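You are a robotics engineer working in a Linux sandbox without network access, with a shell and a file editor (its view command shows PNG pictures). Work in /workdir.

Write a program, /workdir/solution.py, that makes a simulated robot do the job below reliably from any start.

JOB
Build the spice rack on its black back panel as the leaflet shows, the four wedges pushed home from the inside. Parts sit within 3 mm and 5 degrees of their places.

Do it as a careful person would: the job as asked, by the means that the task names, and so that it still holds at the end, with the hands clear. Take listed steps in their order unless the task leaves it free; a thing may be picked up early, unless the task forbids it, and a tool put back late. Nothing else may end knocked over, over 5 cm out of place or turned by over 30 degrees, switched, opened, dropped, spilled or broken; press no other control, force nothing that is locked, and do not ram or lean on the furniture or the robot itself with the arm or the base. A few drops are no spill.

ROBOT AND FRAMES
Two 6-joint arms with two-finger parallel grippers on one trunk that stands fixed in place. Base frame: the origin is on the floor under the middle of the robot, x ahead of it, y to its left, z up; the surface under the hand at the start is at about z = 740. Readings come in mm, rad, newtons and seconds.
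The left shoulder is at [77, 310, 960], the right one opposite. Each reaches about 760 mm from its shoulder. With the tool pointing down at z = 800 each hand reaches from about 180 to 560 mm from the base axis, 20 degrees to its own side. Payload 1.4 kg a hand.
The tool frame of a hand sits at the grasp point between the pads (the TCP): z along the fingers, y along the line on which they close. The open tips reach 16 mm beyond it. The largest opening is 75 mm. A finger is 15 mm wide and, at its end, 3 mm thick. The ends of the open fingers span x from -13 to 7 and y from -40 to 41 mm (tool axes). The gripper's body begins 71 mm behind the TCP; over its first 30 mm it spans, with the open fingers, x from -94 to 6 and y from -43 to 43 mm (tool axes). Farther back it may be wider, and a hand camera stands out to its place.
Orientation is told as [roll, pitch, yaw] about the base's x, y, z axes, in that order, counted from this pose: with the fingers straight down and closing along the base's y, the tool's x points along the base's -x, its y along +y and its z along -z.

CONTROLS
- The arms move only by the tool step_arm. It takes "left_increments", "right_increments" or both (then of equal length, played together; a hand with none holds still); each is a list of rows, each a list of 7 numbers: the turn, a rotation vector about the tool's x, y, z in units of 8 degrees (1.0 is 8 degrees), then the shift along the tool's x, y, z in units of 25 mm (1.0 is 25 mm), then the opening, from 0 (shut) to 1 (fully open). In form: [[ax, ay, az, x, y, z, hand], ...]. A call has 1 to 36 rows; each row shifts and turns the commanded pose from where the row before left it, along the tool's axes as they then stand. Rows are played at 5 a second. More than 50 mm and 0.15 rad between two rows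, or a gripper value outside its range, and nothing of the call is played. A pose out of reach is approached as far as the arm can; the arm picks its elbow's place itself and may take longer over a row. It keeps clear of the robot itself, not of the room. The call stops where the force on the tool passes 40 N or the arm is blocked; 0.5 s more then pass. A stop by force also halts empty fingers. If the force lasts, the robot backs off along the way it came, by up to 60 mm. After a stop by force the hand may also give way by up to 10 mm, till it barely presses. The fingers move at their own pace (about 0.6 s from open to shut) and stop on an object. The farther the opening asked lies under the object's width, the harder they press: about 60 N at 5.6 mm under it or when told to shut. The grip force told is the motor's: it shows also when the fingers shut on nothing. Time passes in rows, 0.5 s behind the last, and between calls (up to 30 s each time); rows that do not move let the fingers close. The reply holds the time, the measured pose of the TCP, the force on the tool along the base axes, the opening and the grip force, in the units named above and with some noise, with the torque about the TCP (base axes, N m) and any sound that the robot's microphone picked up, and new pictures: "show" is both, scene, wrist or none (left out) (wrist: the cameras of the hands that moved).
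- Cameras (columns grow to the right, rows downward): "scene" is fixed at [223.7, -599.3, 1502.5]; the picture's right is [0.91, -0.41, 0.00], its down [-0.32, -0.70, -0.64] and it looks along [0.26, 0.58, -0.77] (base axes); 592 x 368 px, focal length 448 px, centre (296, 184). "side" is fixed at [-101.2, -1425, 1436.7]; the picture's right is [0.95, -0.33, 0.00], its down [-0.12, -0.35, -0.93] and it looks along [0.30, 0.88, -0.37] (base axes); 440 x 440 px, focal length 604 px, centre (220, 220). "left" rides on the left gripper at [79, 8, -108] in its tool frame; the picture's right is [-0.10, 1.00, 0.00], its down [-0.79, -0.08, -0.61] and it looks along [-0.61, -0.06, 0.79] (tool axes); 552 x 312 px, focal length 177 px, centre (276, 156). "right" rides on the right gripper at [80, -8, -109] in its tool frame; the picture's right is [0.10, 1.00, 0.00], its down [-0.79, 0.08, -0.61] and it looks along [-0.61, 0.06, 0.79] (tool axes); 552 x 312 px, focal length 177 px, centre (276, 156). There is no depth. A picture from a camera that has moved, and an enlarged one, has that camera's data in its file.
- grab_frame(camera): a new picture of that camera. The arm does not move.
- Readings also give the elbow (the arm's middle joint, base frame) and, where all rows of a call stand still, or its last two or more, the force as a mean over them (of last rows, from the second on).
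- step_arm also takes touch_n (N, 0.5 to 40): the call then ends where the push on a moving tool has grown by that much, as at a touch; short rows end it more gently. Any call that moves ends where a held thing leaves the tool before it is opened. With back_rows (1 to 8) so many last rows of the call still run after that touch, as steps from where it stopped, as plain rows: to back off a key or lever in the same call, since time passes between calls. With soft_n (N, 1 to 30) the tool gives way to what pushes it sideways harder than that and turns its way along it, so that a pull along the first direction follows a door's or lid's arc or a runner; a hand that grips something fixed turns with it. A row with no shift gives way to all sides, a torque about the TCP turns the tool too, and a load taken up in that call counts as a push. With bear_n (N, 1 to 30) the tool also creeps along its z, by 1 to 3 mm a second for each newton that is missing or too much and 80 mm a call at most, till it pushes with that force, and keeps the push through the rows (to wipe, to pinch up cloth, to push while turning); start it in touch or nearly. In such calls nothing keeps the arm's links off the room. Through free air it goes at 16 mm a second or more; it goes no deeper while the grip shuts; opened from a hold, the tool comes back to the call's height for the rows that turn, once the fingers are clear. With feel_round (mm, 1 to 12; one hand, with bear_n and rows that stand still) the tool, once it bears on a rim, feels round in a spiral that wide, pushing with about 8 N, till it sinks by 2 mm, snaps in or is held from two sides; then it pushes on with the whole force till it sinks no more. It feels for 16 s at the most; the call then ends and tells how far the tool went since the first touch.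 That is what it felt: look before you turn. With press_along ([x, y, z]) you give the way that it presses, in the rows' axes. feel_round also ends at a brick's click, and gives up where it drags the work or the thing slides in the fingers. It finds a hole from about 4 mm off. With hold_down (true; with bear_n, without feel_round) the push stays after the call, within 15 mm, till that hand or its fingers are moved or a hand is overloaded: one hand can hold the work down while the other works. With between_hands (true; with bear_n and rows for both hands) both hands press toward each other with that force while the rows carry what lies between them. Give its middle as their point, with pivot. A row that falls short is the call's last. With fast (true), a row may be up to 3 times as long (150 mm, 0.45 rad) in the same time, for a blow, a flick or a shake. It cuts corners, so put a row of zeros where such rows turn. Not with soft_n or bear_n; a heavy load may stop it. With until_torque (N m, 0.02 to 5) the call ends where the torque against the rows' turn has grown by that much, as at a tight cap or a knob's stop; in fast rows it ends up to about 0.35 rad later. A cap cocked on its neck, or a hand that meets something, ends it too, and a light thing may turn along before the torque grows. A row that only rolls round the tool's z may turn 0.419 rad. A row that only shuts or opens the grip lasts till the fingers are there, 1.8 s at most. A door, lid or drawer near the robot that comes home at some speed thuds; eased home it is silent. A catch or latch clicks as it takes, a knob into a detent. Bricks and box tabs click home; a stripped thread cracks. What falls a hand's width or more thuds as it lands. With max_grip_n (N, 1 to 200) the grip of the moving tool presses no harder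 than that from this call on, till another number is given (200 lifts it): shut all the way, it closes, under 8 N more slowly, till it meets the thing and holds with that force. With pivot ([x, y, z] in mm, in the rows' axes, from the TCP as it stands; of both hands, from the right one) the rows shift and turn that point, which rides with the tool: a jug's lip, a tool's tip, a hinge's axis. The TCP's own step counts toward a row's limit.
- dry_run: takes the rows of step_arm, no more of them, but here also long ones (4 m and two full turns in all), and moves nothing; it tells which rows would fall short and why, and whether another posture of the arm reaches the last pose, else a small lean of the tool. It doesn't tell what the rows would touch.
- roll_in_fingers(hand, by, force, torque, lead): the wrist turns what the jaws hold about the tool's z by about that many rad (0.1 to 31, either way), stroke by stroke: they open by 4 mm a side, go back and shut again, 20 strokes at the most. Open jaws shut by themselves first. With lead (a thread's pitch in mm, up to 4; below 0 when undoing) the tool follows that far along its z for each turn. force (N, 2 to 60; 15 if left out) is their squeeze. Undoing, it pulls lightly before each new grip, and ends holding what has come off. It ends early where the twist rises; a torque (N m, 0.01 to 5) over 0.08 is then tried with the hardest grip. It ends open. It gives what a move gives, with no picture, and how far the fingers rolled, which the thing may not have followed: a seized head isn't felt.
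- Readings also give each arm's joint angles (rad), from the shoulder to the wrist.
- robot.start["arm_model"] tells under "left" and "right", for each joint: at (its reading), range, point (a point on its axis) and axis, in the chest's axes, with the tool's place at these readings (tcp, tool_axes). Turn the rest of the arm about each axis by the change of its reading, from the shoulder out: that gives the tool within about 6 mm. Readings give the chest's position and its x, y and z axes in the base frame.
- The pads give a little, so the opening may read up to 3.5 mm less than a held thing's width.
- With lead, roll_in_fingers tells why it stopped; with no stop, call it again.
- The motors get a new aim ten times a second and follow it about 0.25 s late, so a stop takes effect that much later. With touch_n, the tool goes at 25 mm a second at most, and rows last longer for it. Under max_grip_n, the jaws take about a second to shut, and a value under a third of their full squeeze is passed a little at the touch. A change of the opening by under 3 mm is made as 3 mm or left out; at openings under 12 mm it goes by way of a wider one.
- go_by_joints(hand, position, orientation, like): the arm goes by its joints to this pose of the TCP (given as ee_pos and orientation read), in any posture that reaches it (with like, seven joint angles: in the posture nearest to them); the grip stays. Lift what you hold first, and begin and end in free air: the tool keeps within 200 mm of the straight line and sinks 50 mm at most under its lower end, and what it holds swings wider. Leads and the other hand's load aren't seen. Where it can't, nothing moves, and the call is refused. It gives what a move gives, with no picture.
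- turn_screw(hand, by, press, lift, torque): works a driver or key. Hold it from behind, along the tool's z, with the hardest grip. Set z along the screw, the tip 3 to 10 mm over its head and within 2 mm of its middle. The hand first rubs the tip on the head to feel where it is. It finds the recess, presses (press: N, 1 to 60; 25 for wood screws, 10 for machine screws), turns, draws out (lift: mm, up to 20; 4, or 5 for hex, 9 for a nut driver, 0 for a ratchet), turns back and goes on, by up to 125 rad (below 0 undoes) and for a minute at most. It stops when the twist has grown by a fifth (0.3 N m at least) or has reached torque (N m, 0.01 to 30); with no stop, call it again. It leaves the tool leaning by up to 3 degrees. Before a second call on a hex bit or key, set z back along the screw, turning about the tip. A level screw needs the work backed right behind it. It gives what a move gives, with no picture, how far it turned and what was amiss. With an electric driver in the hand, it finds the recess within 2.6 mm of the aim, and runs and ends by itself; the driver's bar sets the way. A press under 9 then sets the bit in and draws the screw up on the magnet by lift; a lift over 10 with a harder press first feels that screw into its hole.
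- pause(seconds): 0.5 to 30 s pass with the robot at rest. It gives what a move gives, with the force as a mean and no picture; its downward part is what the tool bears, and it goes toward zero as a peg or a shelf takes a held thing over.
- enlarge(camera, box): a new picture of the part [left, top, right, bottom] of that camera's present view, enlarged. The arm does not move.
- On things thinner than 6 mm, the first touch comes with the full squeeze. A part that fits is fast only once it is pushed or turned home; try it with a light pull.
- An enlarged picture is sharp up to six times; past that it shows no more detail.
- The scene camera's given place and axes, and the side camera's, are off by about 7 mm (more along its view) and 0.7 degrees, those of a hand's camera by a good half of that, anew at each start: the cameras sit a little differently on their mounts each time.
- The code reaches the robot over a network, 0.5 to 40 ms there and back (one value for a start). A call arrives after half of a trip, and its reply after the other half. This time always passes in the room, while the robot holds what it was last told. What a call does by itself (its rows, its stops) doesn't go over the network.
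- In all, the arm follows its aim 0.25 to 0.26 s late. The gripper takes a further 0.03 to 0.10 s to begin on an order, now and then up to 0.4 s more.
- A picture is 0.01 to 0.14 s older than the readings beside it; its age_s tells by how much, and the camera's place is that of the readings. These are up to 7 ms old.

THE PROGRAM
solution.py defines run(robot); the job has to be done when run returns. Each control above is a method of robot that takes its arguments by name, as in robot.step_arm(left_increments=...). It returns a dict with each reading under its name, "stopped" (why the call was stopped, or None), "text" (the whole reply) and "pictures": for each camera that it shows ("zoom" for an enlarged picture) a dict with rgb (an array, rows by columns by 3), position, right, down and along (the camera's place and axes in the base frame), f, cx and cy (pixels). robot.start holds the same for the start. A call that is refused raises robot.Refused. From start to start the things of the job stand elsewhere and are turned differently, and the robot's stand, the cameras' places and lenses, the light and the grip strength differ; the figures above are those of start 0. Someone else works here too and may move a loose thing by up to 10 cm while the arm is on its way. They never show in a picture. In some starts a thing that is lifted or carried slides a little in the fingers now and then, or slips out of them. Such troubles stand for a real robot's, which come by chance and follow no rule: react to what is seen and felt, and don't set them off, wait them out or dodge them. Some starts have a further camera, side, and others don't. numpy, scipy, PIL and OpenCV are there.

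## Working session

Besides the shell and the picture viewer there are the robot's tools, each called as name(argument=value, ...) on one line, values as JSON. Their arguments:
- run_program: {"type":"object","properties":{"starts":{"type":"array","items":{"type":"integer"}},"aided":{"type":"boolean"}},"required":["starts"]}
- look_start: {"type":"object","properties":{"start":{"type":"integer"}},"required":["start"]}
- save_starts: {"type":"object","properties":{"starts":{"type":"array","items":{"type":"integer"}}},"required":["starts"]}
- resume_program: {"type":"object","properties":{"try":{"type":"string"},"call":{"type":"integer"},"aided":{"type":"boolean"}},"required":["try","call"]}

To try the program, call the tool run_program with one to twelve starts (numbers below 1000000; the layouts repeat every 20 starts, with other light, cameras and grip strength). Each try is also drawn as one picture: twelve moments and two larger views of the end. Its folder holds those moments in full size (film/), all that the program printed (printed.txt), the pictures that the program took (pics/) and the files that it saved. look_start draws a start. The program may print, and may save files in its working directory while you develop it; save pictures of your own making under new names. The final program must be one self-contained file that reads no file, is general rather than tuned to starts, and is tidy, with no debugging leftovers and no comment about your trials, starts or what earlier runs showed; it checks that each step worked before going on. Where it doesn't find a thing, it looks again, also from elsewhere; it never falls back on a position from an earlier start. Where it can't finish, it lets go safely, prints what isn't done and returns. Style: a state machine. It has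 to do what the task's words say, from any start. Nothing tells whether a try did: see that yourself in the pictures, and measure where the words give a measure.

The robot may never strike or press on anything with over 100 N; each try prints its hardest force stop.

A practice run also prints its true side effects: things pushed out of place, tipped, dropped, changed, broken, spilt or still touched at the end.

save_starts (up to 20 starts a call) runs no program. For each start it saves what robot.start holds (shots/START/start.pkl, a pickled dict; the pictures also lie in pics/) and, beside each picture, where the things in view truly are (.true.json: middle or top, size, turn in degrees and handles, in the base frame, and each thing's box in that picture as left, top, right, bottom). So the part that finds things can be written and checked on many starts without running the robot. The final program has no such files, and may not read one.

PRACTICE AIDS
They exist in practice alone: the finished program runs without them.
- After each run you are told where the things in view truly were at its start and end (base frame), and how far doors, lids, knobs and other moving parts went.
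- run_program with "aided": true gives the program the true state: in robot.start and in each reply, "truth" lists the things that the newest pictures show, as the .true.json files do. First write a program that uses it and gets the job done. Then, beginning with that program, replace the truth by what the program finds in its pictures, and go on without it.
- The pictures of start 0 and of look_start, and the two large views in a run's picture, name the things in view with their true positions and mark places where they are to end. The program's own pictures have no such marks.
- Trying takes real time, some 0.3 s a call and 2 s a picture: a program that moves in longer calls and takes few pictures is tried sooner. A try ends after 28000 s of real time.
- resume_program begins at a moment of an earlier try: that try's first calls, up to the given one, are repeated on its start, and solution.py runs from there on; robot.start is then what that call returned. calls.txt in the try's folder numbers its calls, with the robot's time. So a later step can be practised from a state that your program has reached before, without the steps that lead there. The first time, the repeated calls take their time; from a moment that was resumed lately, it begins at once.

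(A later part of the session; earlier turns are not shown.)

```bash
cd /workdir; cat src/c_arm.py
```

```text
# ---------------------------------------------------------------- arms and hands

class Linkage:
    """Kinematics of one arm, for single postures and for stacks of them."""

    STRAIGHT_ELBOW = 0.24
    MASSES = (1.4, 1.0, 0.45, 0.4, 0.9)

    def __init__(self, model, chest):
        self.used = [k for k, (low, high) in enumerate(model["range"]) if high > low]
        self.at, self.range = np.array(model["at"])[self.used], np.array(model["range"])[self.used]
        self.range[2, 0] = self.STRAIGHT_ELBOW + 0.15
        self.points = apply(chest, np.array(model["point"])[self.used])
        self.axes = np.array(model["axis"])[self.used] @ chest[:3, :3].T
        self.axes /= np.linalg.norm(self.axes, axis=1)[:, None]
        self.tool = chest @ pose(model["tcp"], squared(np.array(model["tool_axes"]).T))
        self.twists = np.zeros((6, 4, 4))
        self.twists[:, :3, :3] = np.cross(np.eye(3), self.axes[:, None])
        self.twists[:, :3, 3] = np.cross(self.points, self.axes)

    def _walk(self, q):
        T, points, axes = np.broadcast_to(np.eye(4), q.shape[:-1] + (4, 4)), [], []
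        for k, S in enumerate(self.twists):
            points.append(T[..., :3, :3] @ self.points[k] + T[..., :3, 3])
            axes.append(T[..., :3, :3] @ self.axes[k])
            angle = (q[..., k] - self.at[k])[..., None, None]
            T = T @ (np.eye(4) + np.sin(angle) * S + (1 - np.cos(angle)) * (S @ S))
        return T @ self.tool, np.stack(points, -2), np.stack(axes, -2)

    def forward(self, q):
        return self._walk(q)[0]

    def jacobian(self, q):
        """The tool's pose, and how it shifts and turns in its own axes with each joint."""
        T, points, axes = self._walk(q)
        R = T[..., :3, :3]
        return T, np.concatenate([np.cross(axes, T[..., None, :3, 3] - points) @ R, axes @ R], -1).swapaxes(-1, -2)

    def load(self, q):
        """Torque of the arm's own weight on each joint, in N m."""
        T, p, axes = self._walk(q)
        centres = [(p[..., 1, :] + p[..., 2, :]) / 2, (p[..., 2, :] + p[..., 3, :]) / 2, p[..., 3, :], p[..., 4, :],
                   (p[..., 5, :] + T[..., :3, :] @ [-40, 0, -40, 1]) / 2]
        return sum((np.cross(centre[..., None, :] - p, [0, 0, -9.81e-3 * mass]) * axes).sum(-1) * (np.arange(6) <= k + 1)
                   for k, (centre, mass) in enumerate(zip(centres, self.MASSES)))

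    def solve(self, targets):
        """Elbow-up joint angles for a stack of tool poses, and which of the poses they reach."""
        away = targets[:, :2, :] @ [-40, 0, -150, 1] - self.points[0, :2]
        heading = np.arctan2(away[:, 1], away[:, 0])
        yaw = np.arctan2(-targets[:, 0, 1], targets[:, 1, 1])
        q = np.c_[heading, np.tile([0.6, 1.4, 0.9, np.pi / 2], (len(targets), 1)), heading - yaw]
        scale = np.array([1, 1, 1, 200, 200, 200])
        for _ in range(18):
            T, J = self.jacobian(q)
            back = T[:, :3, :3].swapaxes(1, 2)
            miss = np.c_[(back @ (targets - T)[:, :3, 3:])[..., 0],
                         Rotation.from_matrix(back @ targets[:, :3, :3]).as_rotvec()] * scale
            if np.abs(miss).max() < 0.01:
                break
            J = J * scale[:, None]
            step = np.linalg.solve(J.swapaxes(1, 2) @ J + 30 * np.eye(6), J.swapaxes(1, 2) @ miss[..., None])[..., 0]
            q = q + step / np.maximum(1, np.abs(step).max(1, keepdims=True) / 0.5)
            q[:, 2] = np.maximum(q[:, 2], self.STRAIGHT_ELBOW + 0.05)
        q[:, 5] = np.radians(wrap(np.degrees(q[:, 5])))
        return q, np.abs(miss).max(1) < 0.5

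    def spheres(self, q):
        """Centres and radii of spheres that enclose the forearm and the hand."""
        T, joints, _ = self._walk(q)
        forearm = joints[2] + np.linspace(0, 1, 5)[:, None] * (joints[3] - joints[2])
        hand = apply(T, [(-42, 0, -190), (-42, 0, -130), (-44, 0, -85), (-30, 0, -30), (87, 0, -121)])
        return np.vstack([forearm, hand]), np.array([60] * 5 + [75, 70, 70, 55, 28])

    def margin(self, q):
        return np.minimum(q - self.range[:, 0], self.range[:, 1] - q).min(-1)


class Solid:
    """A convex piece of the gripper, and the distance that it should keep from things."""

    def __init__(self, corners, margin):
        self.corners, self.margin = np.array(corners, float), margin
        self.planes = np.unique(ConvexHull(self.corners).equations.round(4), axis=0)

    def distance(self, points):
        return (points @ self.planes[:, :3].T + self.planes[:, 3]).max(1)


def block(xs, ys, zs):
    return [(x, y, z) for x in xs for y in ys for z in zs]


TIP = 16.0
FINGER = [Solid(block((6.5, -5), (0, 2.5), [TIP]) + block((6.5, -30), (0, 6.5), [-11]), 1.5),
          Solid(block((6.5, -30), (0, 6.5), [-11]) + block((6.5, -66), (0, 20), [-45]), 2.5),
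          Solid(block((6.5, -66), (0, 20), [-45]) + block((6.5, -94), (0, 24), (-55, -71)), 5)]
PALM = Solid(block((6.5, -94), (-43, 43), (-68, -130)), 6)
CAMERA = Solid(block((74, 101), (-22, 22), (-107, -135)) + block([6.5], (-22, 22), (-100, -130)), 10)
WRIST = Solid(block((20, -104), (-62, 62), (-130, -230)), 6)


class FingerFit(Fit):
    """Finds how a hand's camera sits on its mount from the outline of the hand's own fingers."""

    # Start and end of each edge of one finger, and the way from it to the background.
    EDGES = [((5.4, 3.2, 13.6), (8.6, 6.2, -16.4), (0, 1, 0)), ((8.6, 6.2, -16.4), (9.0, 18.3, -46.4), (0, 1, 0)),
             ((-6.9, -0.45, 12.6), (-42.3, 1.6, -26.4), (0, -1, 0)), ((5.4, 0.5, 14.6), (5.4, 1.3, 14.6), (1, 0, 1))]

    def __init__(self, hand, view):
        self.fingers = Node(np.eye(4), hand.frame)
        hand.belief.put(self.fingers, spread(0.4, 0.25))
        super().__init__(hand.belief, [self.fingers], [], [view])
        edges = np.array(self.EDGES) + np.array([[0, hand.width / 2, 0], [0, hand.width / 2, 0], [0, 0, 0]])
        self.lines = np.vstack([edges, edges * [1, -1, 1]])

    def outline(self, view, thing, spacing):
        counts = [16, 16, 16, 3] * 2
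        edge = np.repeat(np.arange(8), counts)
        s = np.concatenate([np.linspace(0.1, 0.9, n) for n in counts])[:, None]
        a, b, out = self.lines[edge].swapaxes(0, 1)
        points = apply(thing.world, a + s * (b - a))
        pixels = view.project(points)
        run = view.project(apply(thing.world, b)) - view.project(apply(thing.world, a))
        normals = run[:, ::-1] * [1, -1] / np.hypot(*run.T)[:, None]
        outside = view.project(points + out @ thing.world[:3, :3].T) - pixels
        normals *= np.sign((normals * outside).sum(1))[:, None]
        keep = view.shows(pixels)
        return points[keep], pixels[keep], normals[keep], np.tile([NAVY, UNKNOWN], (keep.sum(), 1)), edge[keep]


def camera_pose(picture):
    return pose(picture["position"], squared(np.c_[picture["right"], picture["down"], picture["along"]]))


def between(start, end, fractions):
    """Poses on the straight way from one pose to another."""
    step = to_vector(inv(start) @ end)
    return [start @ from_vector(step * f) for f in fractions]


def gap(a, b):
    """Distance in millimetres and angle in degrees between two poses."""
    step = to_vector(inv(a) @ b)
    return np.linalg.norm(step[:3]), np.degrees(np.linalg.norm(step[3:]))


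class Hand:
    """One arm with its gripper and camera. Poses given to it are true poses: it allows for the difference
    between the motors' readings and the real tool, which it learns from every picture."""

    FULL_OPENING = 75.0
    JITTER = spread(0.8, 0.18)
    STIFFNESS = np.array([300.0, 300.0, 300.0, 12.0, 12.0, 10.0])

    def __init__(self, robot, name, belief):
        start = robot.start
        self.robot, self.name, self.belief = robot, name, belief
        self.side = 1 if name == "left" else -1
        chest = pose(start["chest position"], squared(np.array(start["chest axes"]).T))
        self.linkage = Linkage(start["arm_model"][name], chest)
        self._expect_errors()
        self.frame, self.residual = Node(np.eye(4)), np.eye(4)
        self.held = self.grasp = None
        self._read(start)
        self.aim, self.opening = self.read, min(self.width, self.FULL_OPENING)
        self.told_mount = inv(self.read) @ camera_pose(start["pictures"][name])
        self.camera = Node(self.told_mount, self.frame)
        belief.put(self.camera, spread([3, 3, 5], 0.25))

    def _expect_errors(self):
        """Joint offsets, sag under the arm's weight and a shift of its base, which cancel in the home posture."""
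        self.offsets, self.sag = Numbers(np.radians([0, 0, -1, 0, 0, 0])), Numbers(np.radians([0, 0.04, 0.2, 0.28, 0.75, 0]))
        self.belief.put(self.offsets, np.diag(np.radians([0.6, 0.6, 1.1, 2.4, 1.7, 2.2]) ** 2))
        self.belief.put(self.sag, np.diag(np.radians([0.001, 0.03, 0.05, 0.15, 0.3, 0.3]) ** 2))
        self.home = shift(300, self.side * 310, 990) @ DOWN
        q = self.linkage.solve(self.home[None])[0][0]
        gain = -self.linkage.jacobian(q)[1] * np.c_[[1, 1, 1, 0, 0, 0]]
        self.base = Node(self.home @ from_vector(gain @ self._bend(q)) @ rot("y", -0.6))
        self.belief.put(self.base, spread(2.5, 0.35), [(self.offsets, gain), (self.sag, gain * self.linkage.load(q))])

    def _read(self, reply):
        turn = Rotation.from_euler("xyz", reply[self.name + "_orientation"]).as_matrix()
        self.read = pose(reply[self.name + "_ee_pos"], turn) @ DOWN
        self.q = np.array(reply[self.name + "_joint angles"])[self.linkage.used]
        self.width, self.force = reply[self.name + "_width"], np.array(reply[self.name + "_ft_force"])
        self.update_pose()

    def update_pose(self):
        self.frame.local = self.read @ self.error_at(self.q) @ self.residual

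    def _bend(self, q):
        return self.offsets.value + self.sag.value * self.linkage.load(q)

    def error_at(self, q):
        return inv(self.linkage.forward(q)) @ self.pose_at(q)

    @property
    def pose(self):
        return self.frame.local

    def pose_at(self, q):
        return self.base.local @ inv(self.home) @ self.linkage.forward(q + self._bend(q))

    def postures(self, targets):
        """Joint readings for a stack of tool poses, and their distance from the limits (below 0: out of reach)."""
        q, reached = self.linkage.solve(self.home @ inv(self.base.local) @ np.asarray(targets))
        q = q - self._bend(q)
        return q, np.where(reached, self.linkage.margin(q), -1.0)

    def _reading_for(self, target, push=None):
        """What to ask of the motors so that the tool is at the target while it pushes with (force, point)."""
        q = self.postures([target])[0][0]
        reading = target @ inv(self.error_at(q) @ self.residual)
        if push is None:
            return reading
        force, point = push[0] @ target[:3, :3], apply(inv(target), push[1])
        torques = np.r_[force, np.cross(point, force)] @ self.linkage.jacobian(q)[1] / 1000
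        give = torques * (1 / self.STIFFNESS + self.sag.value.clip(0))
        return reading @ inv(self.linkage.forward(q)) @ self.linkage.forward(q + give)

    def _play(self, readings):
        """Sends the tool through poses as the motors read them."""
        for first in range(0, len(readings), 36):
            rows = []
            for reading in readings[first:first + 36]:
                step = to_vector(inv(self.aim) @ reading)
                rows.append([*np.degrees(step[3:]) / 8, *step[:3] / 25, self.opening / self.FULL_OPENING])
                self.aim = reading
            reply = self.robot.step_arm(**{self.name + "_increments": np.round(rows, 5).tolist()}, show="none")
            self._read(reply)
            if reply["stopped"] or "out of reach" in reply["text"]:
                (distance, angle), self.aim = gap(self.aim, self.read), self.read
                if reply["stopped"]:
                    raise Setback(f"the {self.name} arm was stopped: {reply['stopped']}")
                if distance > 25 or angle > 10:
                    raise OutOfReach(f"the {self.name} arm fell short")

    def glide(self, *targets, speed=60.0, pushes=None):
        """Moves along straight lines through the targets, at about this many millimetres a second."""
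        readings = [self.aim]
        for target, push in zip(targets, pushes or itertools.repeat(None)):
            end = self._reading_for(target, push)
            distance, angle = gap(readings[-1], end)
            count = int(np.ceil(max(distance, 4 * angle, 0.1) / (speed / 5)))
            readings += between(readings[-1], end, np.arange(1, count + 1) / count)
        self._play(readings[1:])

    def follow(self, route):
        """Moves through a dense route of postures."""
        self.aim = self.read
        self._play(list(self.linkage.forward(route)))

    def settle(self, target, mm=1.0, degrees=0.5, tries=3):
        """Corrects the tool's place until it rests at the target."""
        for _ in range(tries):
            distance, angle = gap(self.pose, target)
            if distance < mm and angle < degrees:
                break
            self.allow_for_lag(0.8)
            self.glide(target, speed=100)

    def allow_for_lag(self, share):
        """Makes later moves ask for more by this share of what the tool now trails its command."""
        self.aim = between(self.aim, self.read, [share])[0]

    def lower_until_touch(self):
        down = self.read[:3, :3].T @ [0, 0, -8 / 25]
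        rows = [[0, 0, 0, *down.tolist(), self.opening / self.FULL_OPENING]] * int(min(36, (self.pose[2, 3] - BENCH_Z) / 8))
        self._read(self.robot.step_arm(**{self.name + "_increments": rows}, touch_n=6, show="none"))
        self.aim = self.read

    def grip(self, opening):
        self.opening = opening
        self._play([self.aim] * 2)

    def is_holding(self):
        return -4 < self.width - self.grasp.width < 2

    def keep_correction(self):
        self.residual = inv(self.read @ self.error_at(self.q)) @ self.pose

    def outlines(self):
        """The corners of the gripper's pieces, in the tool's frame."""
        fingers = [(s.corners + [0, self.width / 2, 0]) * [1, way, 1] for s in FINGER for way in (-1, 1)]
        return fingers + [PALM.corners]

    def shoot(self, *others):
        """Takes a picture, in which the other hands may be in the way."""
        picture = self.robot.grab_frame(camera=self.name)["pictures"][self.name]
        self.read, self.residual = camera_pose(picture) @ inv(self.told_mount), np.eye(4)
        screens = [apply(hand.pose, corners) for hand in others for corners in hand.outlines() + [CAMERA.corners, WRIST.corners]]
        return Shot(self, picture, screens)

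    def enlarged(self, box):
        return self.robot.enlarge(camera=self.name, box=box)["pictures"]["zoom"]


class Shot:
    """A picture from a hand's camera, with the posture that it was taken in."""

    def __init__(self, hand, picture, screens):
        self.hand, self.picture, self.screens = hand, picture, screens
        self.q, self.read, self.outlines = hand.q, hand.read, hand.outlines()

    def tool(self):
        return self.read @ self.hand.error_at(self.q)

    def _view(self, picture, camera):
        view = View(picture, camera)
        tool = camera.world @ inv(self.hand.camera.local)
        view.hide([apply(tool, corners) for corners in self.outlines] + self.screens, view.f / 110)
        return view

    def view(self):
        """The view from the hand's own camera node, with the hand's frame put where it was, so that a fit corrects it."""
        hand = self.hand
        hand.frame.local = self.tool()
        gain = hand.linkage.jacobian(self.q)[1]
        hand.belief.put(hand.frame, hand.JITTER, [(hand.offsets, gain), (hand.sag, gain * hand.linkage.load(self.q)),
                                                  (hand.base, adjoint(inv(hand.pose) @ hand.base.local))])
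        return self._view(self.picture, hand.camera)

    def close_up(self, box):
        return self._view(self.hand.enlarged(box), self.hand.camera)

    def fixed_view(self):
        """The view from a camera node of its own, placed as well as is known now."""
        return self._view(self.picture, Node(self.tool() @ self.hand.camera.local))
```

```bash
cd /workdir; cat src/d_plan.py src/e_work.py
```

```text
# ---------------------------------------------------------------- grasps and free space

class Grasp:
    """A way to hold a part: the tool's pose in the part's frame, the width between the pads, and its drawback.
    With a slew the hand comes at an angle, and the closing fingers turn the part into line."""

    def __init__(self, tip, turn, tilt, slew, width, air, cost):
        corner = 5.7 * abs(np.sin(np.radians(tilt)))
        self.tool, self.approach = [shift(*tip) @ shift(z=corner) @ rot("z", heading) @ rot("y", -tilt) @ DOWN
                                    @ shift(-1, 0, -TIP) for heading in (turn, turn + slew)]
        self.width, self.opening = width, width + 2 * air + 30 * abs(np.tan(np.radians(slew)))
        self.slew, self.cost = slew, cost + ((tilt - 5) / 22) ** 2
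        self.blindness = 0.0


def grasps(spots, width, air, turns=(0, 180), tilts=(-20, -10, 0, 8, 16, 24, 32, 38, 44), slews=(0,)):
    """Grasps with the fingertips at each of the spots, given as (x, y, z, drawback)."""
    return [Grasp(spot[:3], turn, tilt, slew, width, air, spot[3])
            for spot, turn, tilt, slew in itertools.product(spots, turns, tilts, slews)]


def grasps_from_either_end(spots, width, air):
    """Grasps at spots given as (distance from the middle toward the hand's camera, z, drawback)."""
    return [grasp for turn, way in ((0, -1), (180, 1))
            for grasp in grasps([(way * x, 0, z, cost) for x, z, cost in spots], width, air, [turn])]


# Long parts are best held so that the hand's camera sees their near end.
GRASPS = {
    BACK: grasps([(x, TABS[0][0], -2.5, 0) for x in (-118.15, 118.15)], 23.7, 4.5, (90, -90), (-10, 0, 10, 20, 30)),
    SIDE: grasps_from_either_end([(-25, -12, 1.5), (0, -12, 0.4), (20, -12, 0), (45, -12, 1.2)], 12, 9),
    SHELF: grasps_from_either_end([(-22, 0, 3), (48, -4, 0), (65, -4, 1.2)], 9, 9),
    DIVIDER: grasps_from_either_end([(x, z, (x / 20) ** 2 + z / 15) for x in (-12, 0, 12) for z in (0, 10)], 9, 9),
    RAIL: grasps_from_either_end([(-30, -3.5, 3), (0, -3.5, 1.2), (30, -3.5, 0), (55, -3.5, 1.5)], 34, 9),
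    WEDGE: (grasps([(-18, 0, -7.5, 0), (-4, 0, -9, 1.5)], 9, 8) + grasps([(0, 0, -9, 4)], 46, 7, (90, -90))
            + grasps([(-15, 0, -7.5, 0.5)], 9, 8, tilts=(24, 32, 38, 44), slews=(-48, -32, -16, 16, 32, 48))),
}
HOVER, LIFT = shift(z=-55), shift(z=35)

# A wedge can be steered into its hole only while the hand's camera is on the side of its tip.
for grasp in GRASPS[WEDGE]:
    grasp.blindness = 0.0 if grasp.tool[0, 0] > 0.5 else np.inf


class Obstacles:
    """Things that the gripper, and what it carries, must keep off."""

    ENOUGH = 15.0

    def __init__(self, things, points=np.zeros((0, 3))):
        self.points = np.vstack([points] + [apply(t.world, t.board.skin) for t in things])

    def plus(self, board, T):
        return Obstacles([Node(T, None, board)], self.points)

    def around(self, T, radius=330):
        return Obstacles([], self.points[np.linalg.norm(self.points - T[:3, 3], axis=1) < radius])

    def clearance(self, tool, width, load=None):
        """How much more room there is than the least that is needed, in millimetres."""
        local = apply(inv(tool), self.points)
        near = local[(np.abs(local - [0, 0, -105]) < [125, 85, 145]).all(1)]
        folded = np.c_[near[:, 0], np.abs(near[:, 1]) - width / 2, near[:, 2]]
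        tests = [(s, folded, [0, width / 2, 0]) for s in FINGER] + [(s, near, 0) for s in (PALM, CAMERA, WRIST)]
        room = self.ENOUGH
        for solid, points, offset in tests + ([(load, local, 0)] if load else []):
            corners = solid.corners + offset
            lowest = apply(tool, corners if solid is load else np.vstack([corners, corners * [1, -1, 1]]))[:, 2].min()
            above_bench = lowest - BENCH_Z - solid.margin if solid is not FINGER[0] else 5 * (lowest - BENCH_Z - 0.3)
            room = min(room, above_bench, solid.distance(points).min(initial=np.inf) - solid.margin)
        return room

    def room_for(self, board, T):
        """Distance from the board's bounding box to the nearest thing that reaches above its foot."""
        local = apply(inv(T), self.points)
        local = local[local[:, 2] > 1.5 - board.size[2] / 2]
        return (np.abs(local) - board.size / 2)[:, :2].max(1).min(initial=np.inf)


def posture_cost(margin):
    return np.where(margin > 0.06, (0.22 / (np.maximum(margin, 0) + 0.05)) ** 2, np.inf)


def reach(hands, board, poses, costs):
    """For each of the board's poses, the least total of the given costs and the posture's, over hands and grasps."""
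    best = np.full(len(poses), np.inf)
    for hand, row in zip(hands, costs):
        useful = [k for k in np.argsort(row)[:24] if np.isfinite(row[k])]
        if useful and len(poses):
            tools = np.array(poses)[:, None] @ np.array([GRASPS[board][k].tool for k in useful])
            margin = hand.postures(tools.reshape(-1, 4, 4))[1].reshape(len(poses), -1)
            best = np.minimum(best, (posture_cost(margin) + row[useful]).min(1))
    return best


def access(hands, board, T, obstacles, costs=0.0, entry=None):
    """Adds to the costs, for each hand and grasp, that of taking the board from pose T or, given the entry pose,
    of bringing it there; with the coming and going of the open fingers. Infinite where that cannot be done."""
    choices, obstacles = GRASPS[board], obstacles.around(T)
    with_board = obstacles.plus(board, T)
    held = np.array([g.approach if entry is None else g.tool for g in choices])
    tools = np.stack([T @ held, T @ held @ HOVER, (LIFT @ T if entry is None else entry) @ held, T @ held @ shift(z=-25)], 1)
    costs = costs + np.array([posture_cost(hand.postures(tools[:, :3].reshape(-1, 4, 4))[1].reshape(-1, 3).min(1))
                              for hand in hands])
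    for k in np.flatnonzero(np.isfinite(costs).any(0)):
        grasp = choices[k]
        room = min([obstacles.clearance(tool, grasp.width) for tool in tools[k, [0, 2]]]
                   + [with_board.clearance(tool, grasp.opening) for tool in tools[k, [0, 1, 3]]])
        costs[:, k] += grasp.cost / 2 + 2 / (1 + room) + (entry is None) * (grasp.slew / 25) ** 2 if room >= 0 else np.inf
    return costs


def stopover(hands, board, spots, taking, placing, now, later):
    """The best of the spots, given as (pose, drawback), for putting a board down between two grasps.
    Returns the cost of both moves, the costs of the first for each hand and grasp, and the pose."""
    poses, drawbacks = [T for T, _ in spots], np.array([drawback for _, drawback in spots])
    bounds = reach(hands, board, poses, taking) + reach(hands, board, poses, placing) + drawbacks
    best = (np.inf, None, None)
    for tried, k in enumerate(np.argsort(bounds)[:60]):
        if bounds[k] + 0.1 * tried + 0.5 >= best[0]:
            break
        second = access(hands, board, poses[k], later, placing).min() + drawbacks[k]
        if second + taking.min() < best[0]:
            first = access(hands, board, poses[k], now, taking, LIFT @ poses[k])
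            if first.min() + second < best[0]:
                best = (first.min() + second, first, poses[k])
    return best


def raised(q, share):
    """A posture on the way from q to the arm being drawn in and up."""
    return q + share * (np.array([q[0], 0.15, 1.6, 1.3, np.pi / 2, q[5]]) - q)


def find_route(hand, goal, obstacles, load, detour):
    """Postures, one for each row of a move, that lead to the goal posture with room to spare.
    On the way the arm is drawn in and up by at least the share that the detour gives."""
    width = max(hand.width, hand.opening)
    ends = [hand.pose_at(q) for q in (hand.q, goal)]
    end_room = [obstacles.clearance(T, width, load) for T in ends]
    best = None
    for shares in sorted(itertools.product([s for s in (0, 0.2, 0.4, 0.7, 1.0) if s >= detour], repeat=2), key=sum):
        stops = [hand.q, raised(hand.q, shares[0]), raised(goal, shares[1]), goal]
        fine = np.vstack([a + np.linspace(0, 1, 61)[1:, None] * (b - a) for a, b in zip(stops, stops[1:])])
        tools = hand.pose_at(np.vstack([hand.q, fine]))
        turns = Rotation.from_matrix(tools[:-1, :3, :3].swapaxes(1, 2) @ tools[1:, :3, :3]).magnitude()
        effort = np.cumsum(np.maximum(np.linalg.norm(np.diff(tools[:, :3, 3], axis=0), axis=1) / 36, turns / 0.11) + 1e-9)
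        rows = int(np.ceil(effort[-1])) + 1
        ease = np.arange(1, 3 * rows + 1) / (3 * rows)
        route = np.stack([np.interp(ease * effort[-1], effort, joint) for joint in fine.T], 1)
        lack = 0.0
        for T in hand.pose_at(route):
            need = min([12.0] + [room + 0.3 * gap(T, end)[0] - 1.5 for room, end in zip(end_room, ends)])
            lack = max(lack, need - obstacles.clearance(T, width, load))
            if best is not None and lack >= best[0]:
                break
        if best is None or lack < best[0]:
            best = (lack, route[2::3])
        if lack <= 0:
            break
    return best[1]


def viewpoint(watcher, worker, tools, points, facing, things, obstacles):
    """The best pose from which a hand sees the points along the facing direction while the other hand is at the
    tool poses, or None."""
    middle, mount = points.mean(0), watcher.camera.local
    poses = np.array([shift(*middle) @ rot("z", bearing) @ shift(-distance, 0, height) @ rot("z", heading) @ DOWN @ shift(*-mount[:3, 3])
                      for bearing in range(-160, 161, 16) for distance, height in ((150, 190), (190, 200), (240, 220), (300, 260))
                      for heading in (-60, -40, 0, 40, 60)])
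    eyes = (poses @ mount)[:, :3, 3]
    sights = points - eyes[:, None]
    lengths = np.linalg.norm(sights, axis=2)
    in_camera = sights @ (poses @ mount)[:, :3, :3]
    framed = (np.abs(in_camera[..., :2]) < in_camera[..., 2:] * [1.25, 0.6]).all(2)
    worth = framed * (0.35 + np.abs(sights @ facing) / lengths) * 250 / lengths
    postures, margins = watcher.postures(poses)
    busy = [worker.linkage.spheres(q) for q in worker.postures(tools)[0]]
    best = (0.0, None)
    for k in np.argsort(-worth.sum(1)):
        if worth[k].sum() <= best[0]:
            break
        centres, radii = watcher.linkage.spheres(postures[k])
        apart = min((np.linalg.norm(centres[:, None] - c, axis=2) - radii[:, None] - r).min() for c, r in busy)
        if margins[k] < 0.2 or apart < 35 or centres[5:, 0].min() < 150 or obstacles.clearance(poses[k], 75) < obstacles.ENOUGH:
            continue
        clear = (1 - cast(things, eyes[k], sights[k])[0]) * lengths[k] < 15
        for i, sight in enumerate(sights[k]):
            ray = Obstacles([], eyes[k] + np.linspace(0.2, 0.95, 30)[:, None] * sight)
            clear[i] &= ray.clearance(poses[k], 75) > 2 and ray.clearance(tools[0], worker.width) > 0
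        best = max(best, (worth[k] @ clear, poses[k]), key=lambda b: b[0])
    return best[1]


class BenchMap:
    """A grid over the bench that tells where it is known to be bare."""

    PITCH = 4.0
    CORNER = np.array([120.0, -600.0])
    SHAPE = (180, 300)

    def __init__(self):
        self.cells = np.indices(self.SHAPE).transpose(1, 2, 0) * self.PITCH + self.CORNER
        self.bare = np.zeros(self.SHAPE, bool)

    def under(self, board, T, margin=0.0):
        """The cells under the board's bounding box."""
        outline = apply(T, board.corners() + margin * np.sign(board.corners()))[:, :2]
        mask = np.zeros(self.SHAPE, np.uint8)
        hull = cv2.convexHull(np.rint((outline - self.CORNER)[:, ::-1] / self.PITCH * 8).astype(np.int32))
        return cv2.fillConvexPoly(mask, hull, 1, shift=3) > 0

    def under_any(self, things, margin=0.0):
        return np.any([self.under(t.board, t.world, margin) for t in things] + [np.zeros(self.SHAPE, bool)], axis=0)

    def spots(self, board, taken, patch=20):
        """For each patch of the bench and each heading, the roomiest pose for the board, and its drawback."""
        free = self.bare & ~self.under_any(taken)
        room = cv2.distanceTransform(free.astype(np.uint8), cv2.DIST_L2, 3) * self.PITCH
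        half = int(board.size[0] / 2 / self.PITCH) + 3
        offsets = np.indices((2 * half + 1,) * 2).transpose(1, 2, 0) * self.PITCH - half * self.PITCH
        found = []
        for yaw in range(0, 360, 30 if board is WEDGE else 15):
            footprint = (np.abs(offsets @ rot("z", yaw)[:2, :2]) <= board.size[:2] / 2 + 1).all(-1)
            least = cv2.erode(room, footprint.astype(np.uint8), borderValue=0)
            for i, j in itertools.product(*[range(0, n, patch) for n in self.SHAPE]):
                part = least[i:i + patch, j:j + patch].clip(0, 45)
                if part.max() >= 14:
                    centre = self.cells[i:, j:][np.unravel_index(part.argmax(), part.shape)]
                    found.append((shift(*centre, BENCH_Z + board.size[2] / 2) @ rot("z", yaw), (22 / part.max()) ** 2))
        return found


# ---------------------------------------------------------------- looking, taking and putting down

def on_bench(mm, degrees):
    return spread([mm, mm, 0.15], [0.1, 0.1, degrees])


SEATED = spread(0.25, 0.15)


class Lost(Setback):
    """A part is not where it was thought to be."""

    def __init__(self, part):
        super().__init__(f"a {NAMES[part.board]} is not where it was")
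        self.part = part


def play_in_fingers(part, mm, degrees):
    """Covariance, in the part's frame, of a slide and a twist between the pads."""
    gain = adjoint(inv(part.local))
    return gain @ spread([mm, 0.4, mm], [0.7, degrees, 0.7]) @ gain.T


class Workplace:
    """The two hands and what they know of the bench."""

    SEEN, PLAIN = 0.4, 0.85
    CLEARLY_BETTER = 15.0

    def __init__(self, robot):
        self.robot, self.belief, self.bench = robot, Belief(), BenchMap()
        self.hands = [Hand(robot, name, self.belief) for name in ("left", "right")]
        self.things, self.back, self.clutter, self.eyes = [], None, np.zeros((0, 3)), []

    def add(self, board, T, cov=None, parent=None):
        thing = Node(T, parent, board)
        self.things.append(thing)
        if cov is not None:
            self.belief.put(thing, cov)
        return thing

    def remove(self, thing):
        self.things.remove(thing)
        self.belief.forget(thing)

    def add_holder(self, part):
        """Adds the plate and the cleats that keep a board upright."""
        self.add(PLATE, levelled(part.world, BENCH_Z + 3))
        for way in (-1, 1):
            self.add(CLEAT, levelled(part.world, BENCH_Z + 17) @ shift(y=way * (part.board.size[1] / 2 + 5)))

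    def all(self, *boards):
        return [t for t in self.things if t.board in boards]

    def standing(self, *but):
        """All things that no hand holds."""
        return [t for t in self.things if t not in but and t not in [hand.held for hand in self.hands]]

    def obstacles(self, *but):
        return Obstacles(self.standing(*but), self.clutter)

    def parts_near(self, T, distance, *but):
        return [t for t in self.standing(*but) if t.board not in FIXTURES
                and np.linalg.norm(apply(t.world, t.board.skin) - T[:3, 3], axis=1).min() < distance]

    # -- looking

    def find_mount(self, hand):
        box = hand.shoot().view().box_round(apply(hand.pose, block((8, -10), (-48, 48), (16, -12))), 3)
        view = View(hand.enlarged(box), hand.camera)
        fit = FingerFit(hand, view).step([view], 8, 30, 200).loosen(8).step([view], 8, 8)
        if fit.found[fit.fingers] > 0.5:
            self.belief.absorb(fit)
        else:
            fit.undo()
        self.belief.forget(fit.fingers)
        return fit.found[fit.fingers] > 0.5

    def study(self, shots, targets, close_ups=(), slips=None):
        """Fits the targets to a shot from one hand or from each, and to close-ups of some points while the shots
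        are new. The slips give, for some targets, how far they may have gone if they no longer fit where they were.
        Returns, for each target that it saw, the share of its edges that it found."""
        wide, near, targets = [shot.view() for shot in shots], [], list(targets)

        def fitted(belief):
            fit = Fit(belief, targets, self.things, wide)
            fit.step(wide, 8, 35, 150).loosen(8).step(wide, 6, 10)
            if close_ups:
                near[:] = near or [shot.close_up(view.box_round(points())) for shot, view in zip(shots, wide) for points in close_ups]
                fit.loosen(8).step(wide + near, 8, 28, 40)
            return fit.loosen(4).step(wide + near, 8, 10).loosen(2).step(wide + near, 8, 5)

        while targets:
            fit = fitted(self.belief)
            if slips and min(fit.found[t] for t in slips) < self.PLAIN:
                fit.undo()
                bold = Belief().become(self.belief)
                for thing, cov in slips.items():
                    bold.widen(thing, cov)
                rival = fitted(bold)
                if rival.score > fit.score + self.CLEARLY_BETTER:
                    fit = rival
                    self.belief.become(bold)
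                else:
                    rival.undo()
                    fit.redo()
            slips, missing = None, [t for t in targets if fit.count[t] >= 8 and fit.found[t] < self.SEEN]
            if not missing:
                self.belief.absorb(fit)
                return {t: fit.found[t] for t in targets if fit.count[t] >= 8}
            fit.undo()
            targets.remove(min(missing, key=fit.found.get))
        return {}

    def look(self, hands, targets, close_ups=(), slips=None):
        shots = [hand.shoot(*[other for other in hands if other is not hand]) for hand in hands]
        seen = self.study(shots, targets, close_ups, slips)
        for hand in hands:
            hand.keep_correction()
        return seen

    @staticmethod
    def close_ups(part, points):
        """For each of some points of a part, a function that tells what a close-up of it has to show."""
        return [lambda p=p: apply(part.world, p + np.array(block((-32, 32), (-24, 24), (-12, 34)))) for p in points]

    # -- moving

    def swing(self, hand, target):
        """Brings the tool near a pose, round the things on the bench."""
        load = hand.held and Solid(apply(hand.held.local, hand.held.board.corners()), 2)
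        goal, margin = (result[0] for result in hand.postures([target]))
        for detour in (0, 0.4, 1.0) if margin > 0 else ():
            with contextlib.suppress(OutOfReach):
                return hand.follow(find_route(hand, goal, self.obstacles(), load, detour))
        raise OutOfReach(f"the {hand.name} arm cannot get to where it is needed")

    def travel(self, hand, target):
        self.swing(hand, target)
        hand.settle(target, 2.0, 0.8)

    def park(self, hand):
        rest = shift(300, hand.side * 370, 980) @ rot("z", hand.side * 10) @ DOWN
        if gap(hand.pose, rest)[0] > 20:
            self.swing(hand, rest)

    def other(self, hand):
        return self.hands[hand is self.hands[0]]

    def make_way_for(self, hand):
        self.park(self.other(hand))

    def watch(self, hand, tools, points, facing):
        """Brings the other hand to where its camera sees the points that this hand works on from the tool poses.
        Returns the hands that can look."""
        watcher = self.other(hand)
        T = viewpoint(watcher, hand, tools, points, facing, self.standing(), self.obstacles())
        watcher.opening = watcher.FULL_OPENING
        if T is not None:
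            with contextlib.suppress(OutOfReach):
                self.swing(watcher, T)
                return [hand, watcher]
        self.park(watcher)
        return [hand]

    # -- taking and letting go

    def close_on(self, hand, part, grasp):
        """Closes the hand on a part, looking at it on the way."""
        self.make_way_for(hand)
        hand.opening = grasp.opening
        self.travel(hand, part.world @ grasp.approach @ HOVER)
        hand.grasp, self.eyes = grasp, [hand]
        close_ups = self.close_ups(part, [grasp.approach[:3, 3] - [0, 0, 14]])
        for height in (28, 0):
            self.belief.widen(part, on_bench(1.5, 1.5))
            if part not in self.look([hand], [part], close_ups, {part: on_bench(10, 8)}):
                raise Lost(part)
            hand.glide(part.world @ grasp.approach @ shift(z=-height))
            hand.settle(part.world @ grasp.approach @ shift(z=-height))
        hand.grip(0)
        if not hand.is_holding():
            raise Lost(part)

    def take(self, hand, part, grasp):
        """Grips a part, which the fingers centre and turn into line."""
        self.close_on(hand, part, grasp)
        hand.held = part
        part.attach(hand.frame)
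        twist = to_vector(inv(grasp.approach) @ inv(part.local)) * [1, 0, 1, 0, 1, 0]
        part.local = inv(grasp.tool @ from_vector(twist))
        self.belief.put(part, play_in_fingers(part, 1.5 + abs(grasp.slew) / 10, 1.5))

    def carry(self, hand, *targets, **options):
        """Moves the held part along straight lines through poses."""
        hand.glide(*[T @ inv(hand.held.local) for T in targets], **options)
        self.check_hold(hand)

    def bring(self, hand, T):
        """Carries the held part to a pose, round the things on the bench."""
        self.travel(hand, T @ inv(hand.held.local))
        self.check_hold(hand)

    @staticmethod
    def check_hold(hand):
        if not hand.is_holding():
            raise Setback(f"a {NAMES[hand.held.board]} has slipped out of the fingers")

    def look_at_held(self, hand, company, points, play):
        """Looks at the held part, which has this much play since the last look unless it has slid."""
        part = hand.held
        self.belief.widen(part, play_in_fingers(part, play, play))
        return self.look(self.eyes, [part] + company, self.close_ups(part, points), {part: play_in_fingers(part, 7, 6)})

    def touch_down(self, hand, T):
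        """Lowers the held part to a pose, and on until the hand stays behind its command because the part bears."""
        self.carry(hand, shift(z=9) @ T)
        hand.settle(shift(z=9) @ T @ inv(hand.held.local), 1.2, 0.7)
        for depth in range(4, 20, 3):
            self.carry(hand, shift(z=-depth) @ T, speed=28)
            if hand.pose[2, 3] - (T @ inv(hand.held.local))[2, 3] + depth > 3.2:
                break

    def put_down(self, hand, T):
        part, company = hand.held, self.parts_near(T, 120)
        foot = np.array([[0, 0, -part.board.size[2] / 2]])
        self.eyes = [hand]
        self.bring(hand, LIFT @ T)
        self.look_at_held(hand, company, foot, 1.0)
        self.touch_down(hand, T)
        hand.glide(hand.pose)
        self.let_go(hand, levelled(part.world, T[2, 3]), None, on_bench(2, 3))
        if part not in self.look([hand], [part] + company, self.close_ups(part, foot), {part: on_bench(8, 8)}):
            raise Lost(part)

    def let_go(self, hand, local, parent, cov):
        part, hand.held = hand.held, None
        part.local, part.parent = local, parent
        self.belief.put(part, cov)
        self.open_and_leave(hand)

    @staticmethod
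    def open_and_leave(hand):
        opening, hand.grasp, hand.aim = hand.grasp.opening, None, hand.read
        hand.grip(opening)
        hand.glide(hand.pose @ HOVER)
```

```bash
cd /workdir; sed -n 1,300p src/g_job.py
```

```text
# ---------------------------------------------------------------- the joints of the rack

# The leading edge's offset from its place, the part's tilt, and the force to push with.
Stroke = collections.namedtuple("Stroke", "offset tilt force", defaults=[(0, 0, 0), (0, 0, 0)])

# A run-up to a pose just short of a touch, which is aimed by eye to within the slack; the pushes that follow;
# and for each end of the leading edge how near its place these have to bring it.
Stage = collections.namedtuple("Stage", "run_up aim slack pushes depths")


def straight_in(aim, way, slack, pushes, depths):
    return Stage(aim._replace(offset=np.subtract(aim.offset, 12 * np.array(way))), aim, slack, pushes, depths)


def home(force, ends):
    return Stage(None, None, None, [Stroke((0, 0, 0), force=force)], [1.5] * ends)


def swaying(stroke, force):
    return [stroke._replace(force=np.add(stroke.force, way * np.array(force))) for way in (1, -1, 0)]


class Fitting:
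    """How a part is worked into its place, in the axes of that place. A leading edge of the part goes in first,
    with the part tilted; a push to the side then finds the wall of the hole, and the part is straightened.
    The whole can be mirrored. A part that slides in over a bed first feels the bed's height."""

    def __init__(self, entry, way, sway, ends, mirrors, stages, bed=None):
        self.entry, self.way, self.sway, self.ends = shift(*entry), np.array(way), sway, np.array(ends, float)
        self.mirrors, self.stages, self.bed = [np.array(m) for m in mirrors], stages, bed

    def pose(self, mirror, stroke):
        """The part's pose relative to its place."""
        R = (rot("x", stroke.tilt[0]) @ rot("y", stroke.tilt[1]) @ rot("z", stroke.tilt[2]))[:3, :3] * np.outer(mirror, mirror)
        lead = self.ends[0] * mirror
        return pose(lead + stroke.offset * mirror, R) @ shift(*-lead)

    def misses(self, mirror, wanted, actual):
        """For each end of the leading edge, the way from where it is to where it should be."""
        return apply(wanted, self.ends * mirror) - apply(actual, self.ends * mirror)

    def stage_at(self, mirror, actual):
        """The number of the first stage that a part at this pose has not passed."""
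        misses = self.misses(mirror, np.eye(4), actual)
        astray = np.abs(misses[:, self.way == 0]).max(1) > 4
        passed = [(np.isinf(s.depths) | (misses @ self.way < s.depths) & ~astray).all() for s in self.stages]
        return (passed + [False]).index(False)

    def play(self, scale=1.0):
        """Covariance of a part that is in its place, but perhaps not quite home."""
        return spread(0.2 + 2 * np.abs(self.way), [0.3, 0.8, 0.2]) * scale ** 2


DOWNWARD, OUTWARD = (0, 0, -1), (1, 0, 0)


def halving_joint(half_span, entry):
    return Fitting((0, 0, entry), DOWNWARD, (2, 0, 0), [(half_span, 0, -30), (-half_span, 0, -30)], [(1, 1, 1)], [
        straight_in(Stroke((0, 0, 63)), DOWNWARD, (0.6, 0.6, 1.3), [Stroke((0, 0, 53))], (56.5, 56.5)),
        straight_in(Stroke((0, 0, 33)), DOWNWARD, (0.6, 1.0, 1.3), [Stroke((0, 0, 24))], (27.5, 27.5)),
        home((0, 0, -4), 2)])


FITTINGS = {
    SIDE: Fitting((0, 0, 38), DOWNWARD, (0, 1.5, 0), [(-60, 6, -49), (69, 6, -49)], [(1, 1, 1), (1, -1, 1)], [
        straight_in(Stroke((0, -1.6, 14), (-11, 0, 0)), DOWNWARD, (0.5, 0.6, 1.2), [
            Stroke((0, -1.6, 9.6), (-11, 0, 0)),
            Stroke((0, 0, 9), (-11, 0, 0), (0, 1.8, 0)),
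            Stroke((0, 0, 5.5), (-5, 0, 0), (0, 1.2, 0))], (8.3, 8.3)),
        home((0, 0, -4), 2)]),
    SHELF: halving_joint(SIDE_X, 104),
    DIVIDER: halving_joint(45, 84),
    RAIL: Fitting((0, 0, 50), DOWNWARD, (2.2, 0, 0), [(106, 0, -4.5), (-106, 0, -4.5)], [(1, 1, 1), (-1, 1, 1)], [
        straight_in(Stroke((1.8, 0, 29), (0, 9, 0)), DOWNWARD, [(0.7, 1.0, 1.2), (2, 2, 4)], [
            Stroke((1.8, 0, 23.7), (0, 9, 0)),
            Stroke((0, 0, 23), (0, 9, 0), (-1.8, 0, 0)),
            Stroke((0, 0, 21.5), (0, 4.5, 0), (-0.8, 0, 0))], (24.5, np.inf)),
        Stage(Stroke((0, 0, 21.5), (0, 4.5, 0)), Stroke((0, 0, 21.5), (0, 2.3, 0)), [(2, 2, 2), (0.6, 1.3, 1.5)],
              swaying(Stroke((0, 0, 22.5), (0, 0.2, 0)), (2.2, 0, 0)) + [Stroke((0, 0, 22.5), (0, -0.9, 0))], (25.5, 24.3)),
        home((0, 0, -4), 2)]),
    WEDGE: Fitting((-42, 0, 26), OUTWARD, (0, 1.5, 0), [(23, 4.5, -11)], [(1, 1, 1), (1, -1, 1)], [
        straight_in(Stroke((-34, -2, 1.4), (0, 3, -12)), OUTWARD, (2, 0.8, 0.55), [
            Stroke((-28, -2, 1.4), (0, 3, -12)),
            Stroke((-27.5, 0, 1.4), (0, 3, -12), (0.4, 1.3, 0)),
            Stroke((-24, 0, 1), (0, 2, -4), (0.8, 0.8, 0)),
            Stroke((-17, 0, 0.6), (0, 1, 0), (1, 0, 0))], [24.5]),
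        home((2.5, 0, 0), 1)], bed=Stroke((-40, -2, 0), (0, 5, -12))),
}


class Slot:
    """A place on the back panel, the ways round that a part may sit in it, and the part that sits there."""

    def __init__(self, board, place, turns=(0,)):
        self.board, self.places = board, [place @ rot("z", turn) for turn in turns]
        self.part, self.place, self.pressings = None, None, 0

    def is_home(self):
        if self.part is None:
            return False
        misses = FITTINGS[self.board].misses(1, self.place, self.part.local)
        return np.linalg.norm(misses, axis=1).max() < 1.8


def leaflet_order():
    return ([Slot(SIDE, shift(x, 0, 43.5) @ rot("z", 90)) for x in (-SIDE_X, SIDE_X)]
            + [Slot(SHELF, shift(0, y, 36), (0, 180)) for y in SHELF_Y]
            + [Slot(DIVIDER, shift(0, np.mean(SHELF_Y), 36), (90, -90))]
            + [Slot(RAIL, shift(0, y, 70.5), (0, 180)) for y in RAIL_Y]
            + [Slot(WEDGE, rot("z", turn) @ shift(SIDE_X + 1, way * y, 86)) for turn, way in ((0, 1), (180, -1)) for y in RAIL_Y])


class Errand:
    """One move of one part with one grasp: into a slot, given the place in it, or else to a pose on the bench."""

    def __init__(self, cost, hands, costs, part, target, slot=None):
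        self.choice = np.unravel_index(costs.argmin(), costs.shape)
        self.cost, self.hand, self.grasp = cost, hands[self.choice[0]], GRASPS[part.board][self.choice[1]]
        self.part, self.target, self.slot = part, target, slot
        self.fitting, self.mirror, self.trim = FITTINGS.get(part.board), None, np.eye(4)
        self.stage, self.jams = None, 0


# ---------------------------------------------------------------- choosing what to do

class Planner:
    """Knows which part sits where, and chooses the next errand."""

    RACK_X = 415.0

    def __init__(self, work):
        self.work, self.hands, self.slots = work, work.hands, leaflet_order()
        self.stopovers = collections.Counter()
        self.distrust = {board: np.zeros((2, len(choices))) for board, choices in GRASPS.items()}

    @property
    def back(self):
        return self.work.back

    def mounted(self):
        return [slot.part for slot in self.slots if slot.part]

    def loose(self, *boards):
        return [t for t in self.work.standing(*self.mounted()) if t.board in boards]

    def open_slots(self):
        """The slots that the leaflet's present step has still to fill."""
        empty = [slot for slot in self.slots if not slot.part]
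        return [slot for slot in empty if slot.board is empty[0].board]

    def forget(self, part):
        self.work.remove(part)
        for slot in self.slots:
            slot.part = None if slot.part is part else slot.part

    def building_site(self):
        """Where the back panel should lie so that both hands reach every joint."""
        T = self.back.world
        square = 90 * np.sign(yaw_of(T))
        fixed = self.work.obstacles(self.back, *self.loose(RAIL, WEDGE))
        if -45 < T[0, 3] - self.RACK_X < 22 and abs(yaw_of(T) - square) < 10 and fixed.room_for(BACK, T) > 6:
            return T
        sites = [shift(self.RACK_X, y, T[2, 3]) @ rot("z", square) for y in range(-120, 121, 4)]
        return max(sites, key=lambda S: min(fixed.room_for(BACK, S), 40) - 0.05 * abs(S[1, 3]))

    def way_to(self, site):
        """Poses for the back panel on its way to the site, turning early or late as the holders allow."""
        T, fixed = self.back.world, self.work.obstacles(self.back, *self.loose(RAIL, WEDGE))
        steps, turn = np.linspace(0, 1, 13), wrap(yaw_of(site) - yaw_of(T))
        ways = [[shift(*(T[:3, 3] + s * (site - T)[:3, 3])) @ rot("z", yaw_of(T) + turn * s ** power) for s in steps]
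                for power in (1, 0.5, 2)]
        return max(ways, key=lambda way: sum(min(fixed.room_for(BACK, S), 10) for S in way))

    def rack_before(self, board, site):
        """The rack as it will stand at the site when the turn of this kind of part has come."""
        earlier = itertools.takewhile(lambda slot: slot.board is not board, self.slots)
        return [Node(site, None, BACK)] + [Node(site @ s.places[0], None, s.board) for s in earlier]

    def placing_costs(self, slots, site, obstacles):
        """For each way of filling one of the slots: the slot, the place, and the costs for each hand and grasp."""
        board = slots[0].board
        fine_work = np.array([grasp.cost + grasp.blindness for grasp in GRASPS[board]])
        return [(slot, place, access(self.hands, board, site @ place, obstacles, fine_work, site @ place @ FITTINGS[board].entry))
                for slot in slots for place in slot.places]

    def taking_costs(self, part, obstacles):
        return access(self.hands, part.board, part.world, obstacles, self.distrust[part.board])

    def spots_for(self, part, keep_free=()):
        """Where a part can be put down: on the bench, or on the back panel while no shelf is on it."""
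        spots = self.work.bench.spots(part.board, self.work.standing(part) + list(keep_free))
        if part.board is SIDE:
            obstacles = self.work.obstacles(part)
            poses = [self.back.world @ shift(x, 0, 55) @ rot("z", yaw) for x in (-20, 0, 20) for yaw in range(0, 360, 15)]
            spots += [(T, 0.5) for T in poses if obstacles.room_for(SIDE, T) > 25]
        return spots

    def stopover_errand(self, part, taking, site, later, keep_free=()):
        """The move of a part to a spot from which it can be mounted among the later obstacles, or None."""
        slots = [slot for slot in self.slots if slot.board is part.board and not slot.part]
        rack = Obstacles(self.rack_before(part.board, site) + self.mounted())
        placing = np.min([costs for _, _, costs in self.placing_costs(slots, site, rack)], axis=0)
        cost, costs, T = stopover(self.hands, part.board, self.spots_for(part, keep_free), taking, placing,
                                  self.work.obstacles(part), later)
        return None if T is None else Errand(cost + 2 + 4 * self.stopovers[part], self.hands, costs, part, T)

    def clearing_errand(self, site):
        """The move of a rail or wedge that is in the back panel's way, or that the rack would put out of reach."""
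        way = self.way_to(site)
        for part in self.loose(RAIL, WEDGE):
            neighbours = [t for t in self.work.standing(part, self.back) if t.board in FIXTURES + (part.board,)]
            later = Obstacles(neighbours + self.rack_before(part.board, site), self.work.clutter)
            in_the_way = min(Obstacles([part]).room_for(BACK, T) for T in way) < 10 and site is not self.back.world
            if self.stopovers[part] < 2 and (in_the_way or self.taking_costs(part, later).min() > 7):
                errand = self.stopover_errand(part, self.taking_costs(part, self.work.obstacles(part)), site, later,
                                              [Node(T, None, BACK) for T in way])
                if errand:
                    return errand
        return None

    def drawing_errand(self, site):
        obstacles, costs = self.work.obstacles(self.back), self.distrust[BACK]
        for T in self.way_to(site)[::6]:
            costs = access(self.hands, BACK, T, obstacles, costs, T)
        return Errand(costs.min(), self.hands, costs, self.back, site) if np.isfinite(costs.min()) else None

    def building_errand(self):
        """The easiest move that brings the leaflet's present step forward."""
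        slots, site = self.open_slots(), self.back.world
        ways = self.placing_costs(slots, site, self.work.obstacles())
        taking = {part: self.taking_costs(part, self.work.obstacles(part)) for part in self.loose(slots[0].board)}
        errands = [Errand((taking[part] + placing).min(), self.hands, taking[part] + placing, part, place, slot)
                   for part in taking for slot, place, placing in ways]
        for part in sorted(taking, key=lambda p: taking[p].min()):
            if taking[part].min() + min(costs.min() for _, _, costs in ways) + 4 < min(e.cost for e in errands):
                errands += filter(None, [self.stopover_errand(part, taking[part], site, self.work.obstacles(part))])
        best = min(errands, key=lambda e: e.cost, default=None)
        if best is None or not np.isfinite(best.cost):
            raise Setback(f"no {NAMES[slots[0].board]} is in sight and in reach")
        return best

    def pressing_errand(self):
        """The grasp on a mounted part that is not quite home, or None."""
        for slot in self.slots:
            if slot.part and not slot.is_home() and slot.pressings < 2:
                slot.pressings += 1
                costs = self.placing_costs([slot], self.back.world, self.work.obstacles(slot.part))
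                costs = next(c for _, place, c in costs if place is slot.place)
                if np.isfinite(costs.min()):
                    return Errand(costs.min(), self.hands, costs, slot.part, slot.place, slot)
        return None

    def riddance_errand(self, errand):
        """The move that gets the part of a failed errand out of the hand, or None."""
        taking = np.full_like(self.distrust[errand.part.board], np.inf)
        taking[errand.choice] = 0
        return self.stopover_errand(errand.part, taking, self.back.world, self.work.obstacles())


# ---------------------------------------------------------------- the job

class Job:
    """The state machine. Each state does one step and returns the next state."""

    MOST_STEPS, MOST_SETBACKS, MOST_JAMS, MOST_DRAWINGS = 320, 12, 6, 3

    def __init__(self, robot):
        self.work = Workplace(robot)
        self.plan, self.hands, self.belief = Planner(self.work), self.work.hands, self.work.belief
        self.troubles = (Setback, robot.Refused, np.linalg.LinAlgError)
        self.errand, self.surveys, self.drawings, self.inspections = None, 0, 0, 0

    def run(self):
        state, setbacks = self.prepare, 0
        for _ in range(self.MOST_STEPS):
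            try:
                state = state()
            except self.troubles as trouble:
                print("Setback:", trouble)
                self.note(trouble)
                setbacks += 1
                state = self.recover if setbacks <= self.MOST_SETBACKS else None
            if state is None:
                break
        self.finish()

    @property
    def back(self):
        return self.work.back

    def note(self, trouble):
        """Makes the plan shun the grasp that was in use, and forget a part that has gone."""
        if self.errand:
            self.plan.distrust[self.errand.part.board][self.errand.choice] += 3
        if isinstance(trouble, Lost) and trouble.part is not self.back:
            self.plan.forget(trouble.part)

    # -- finding things and choosing
```

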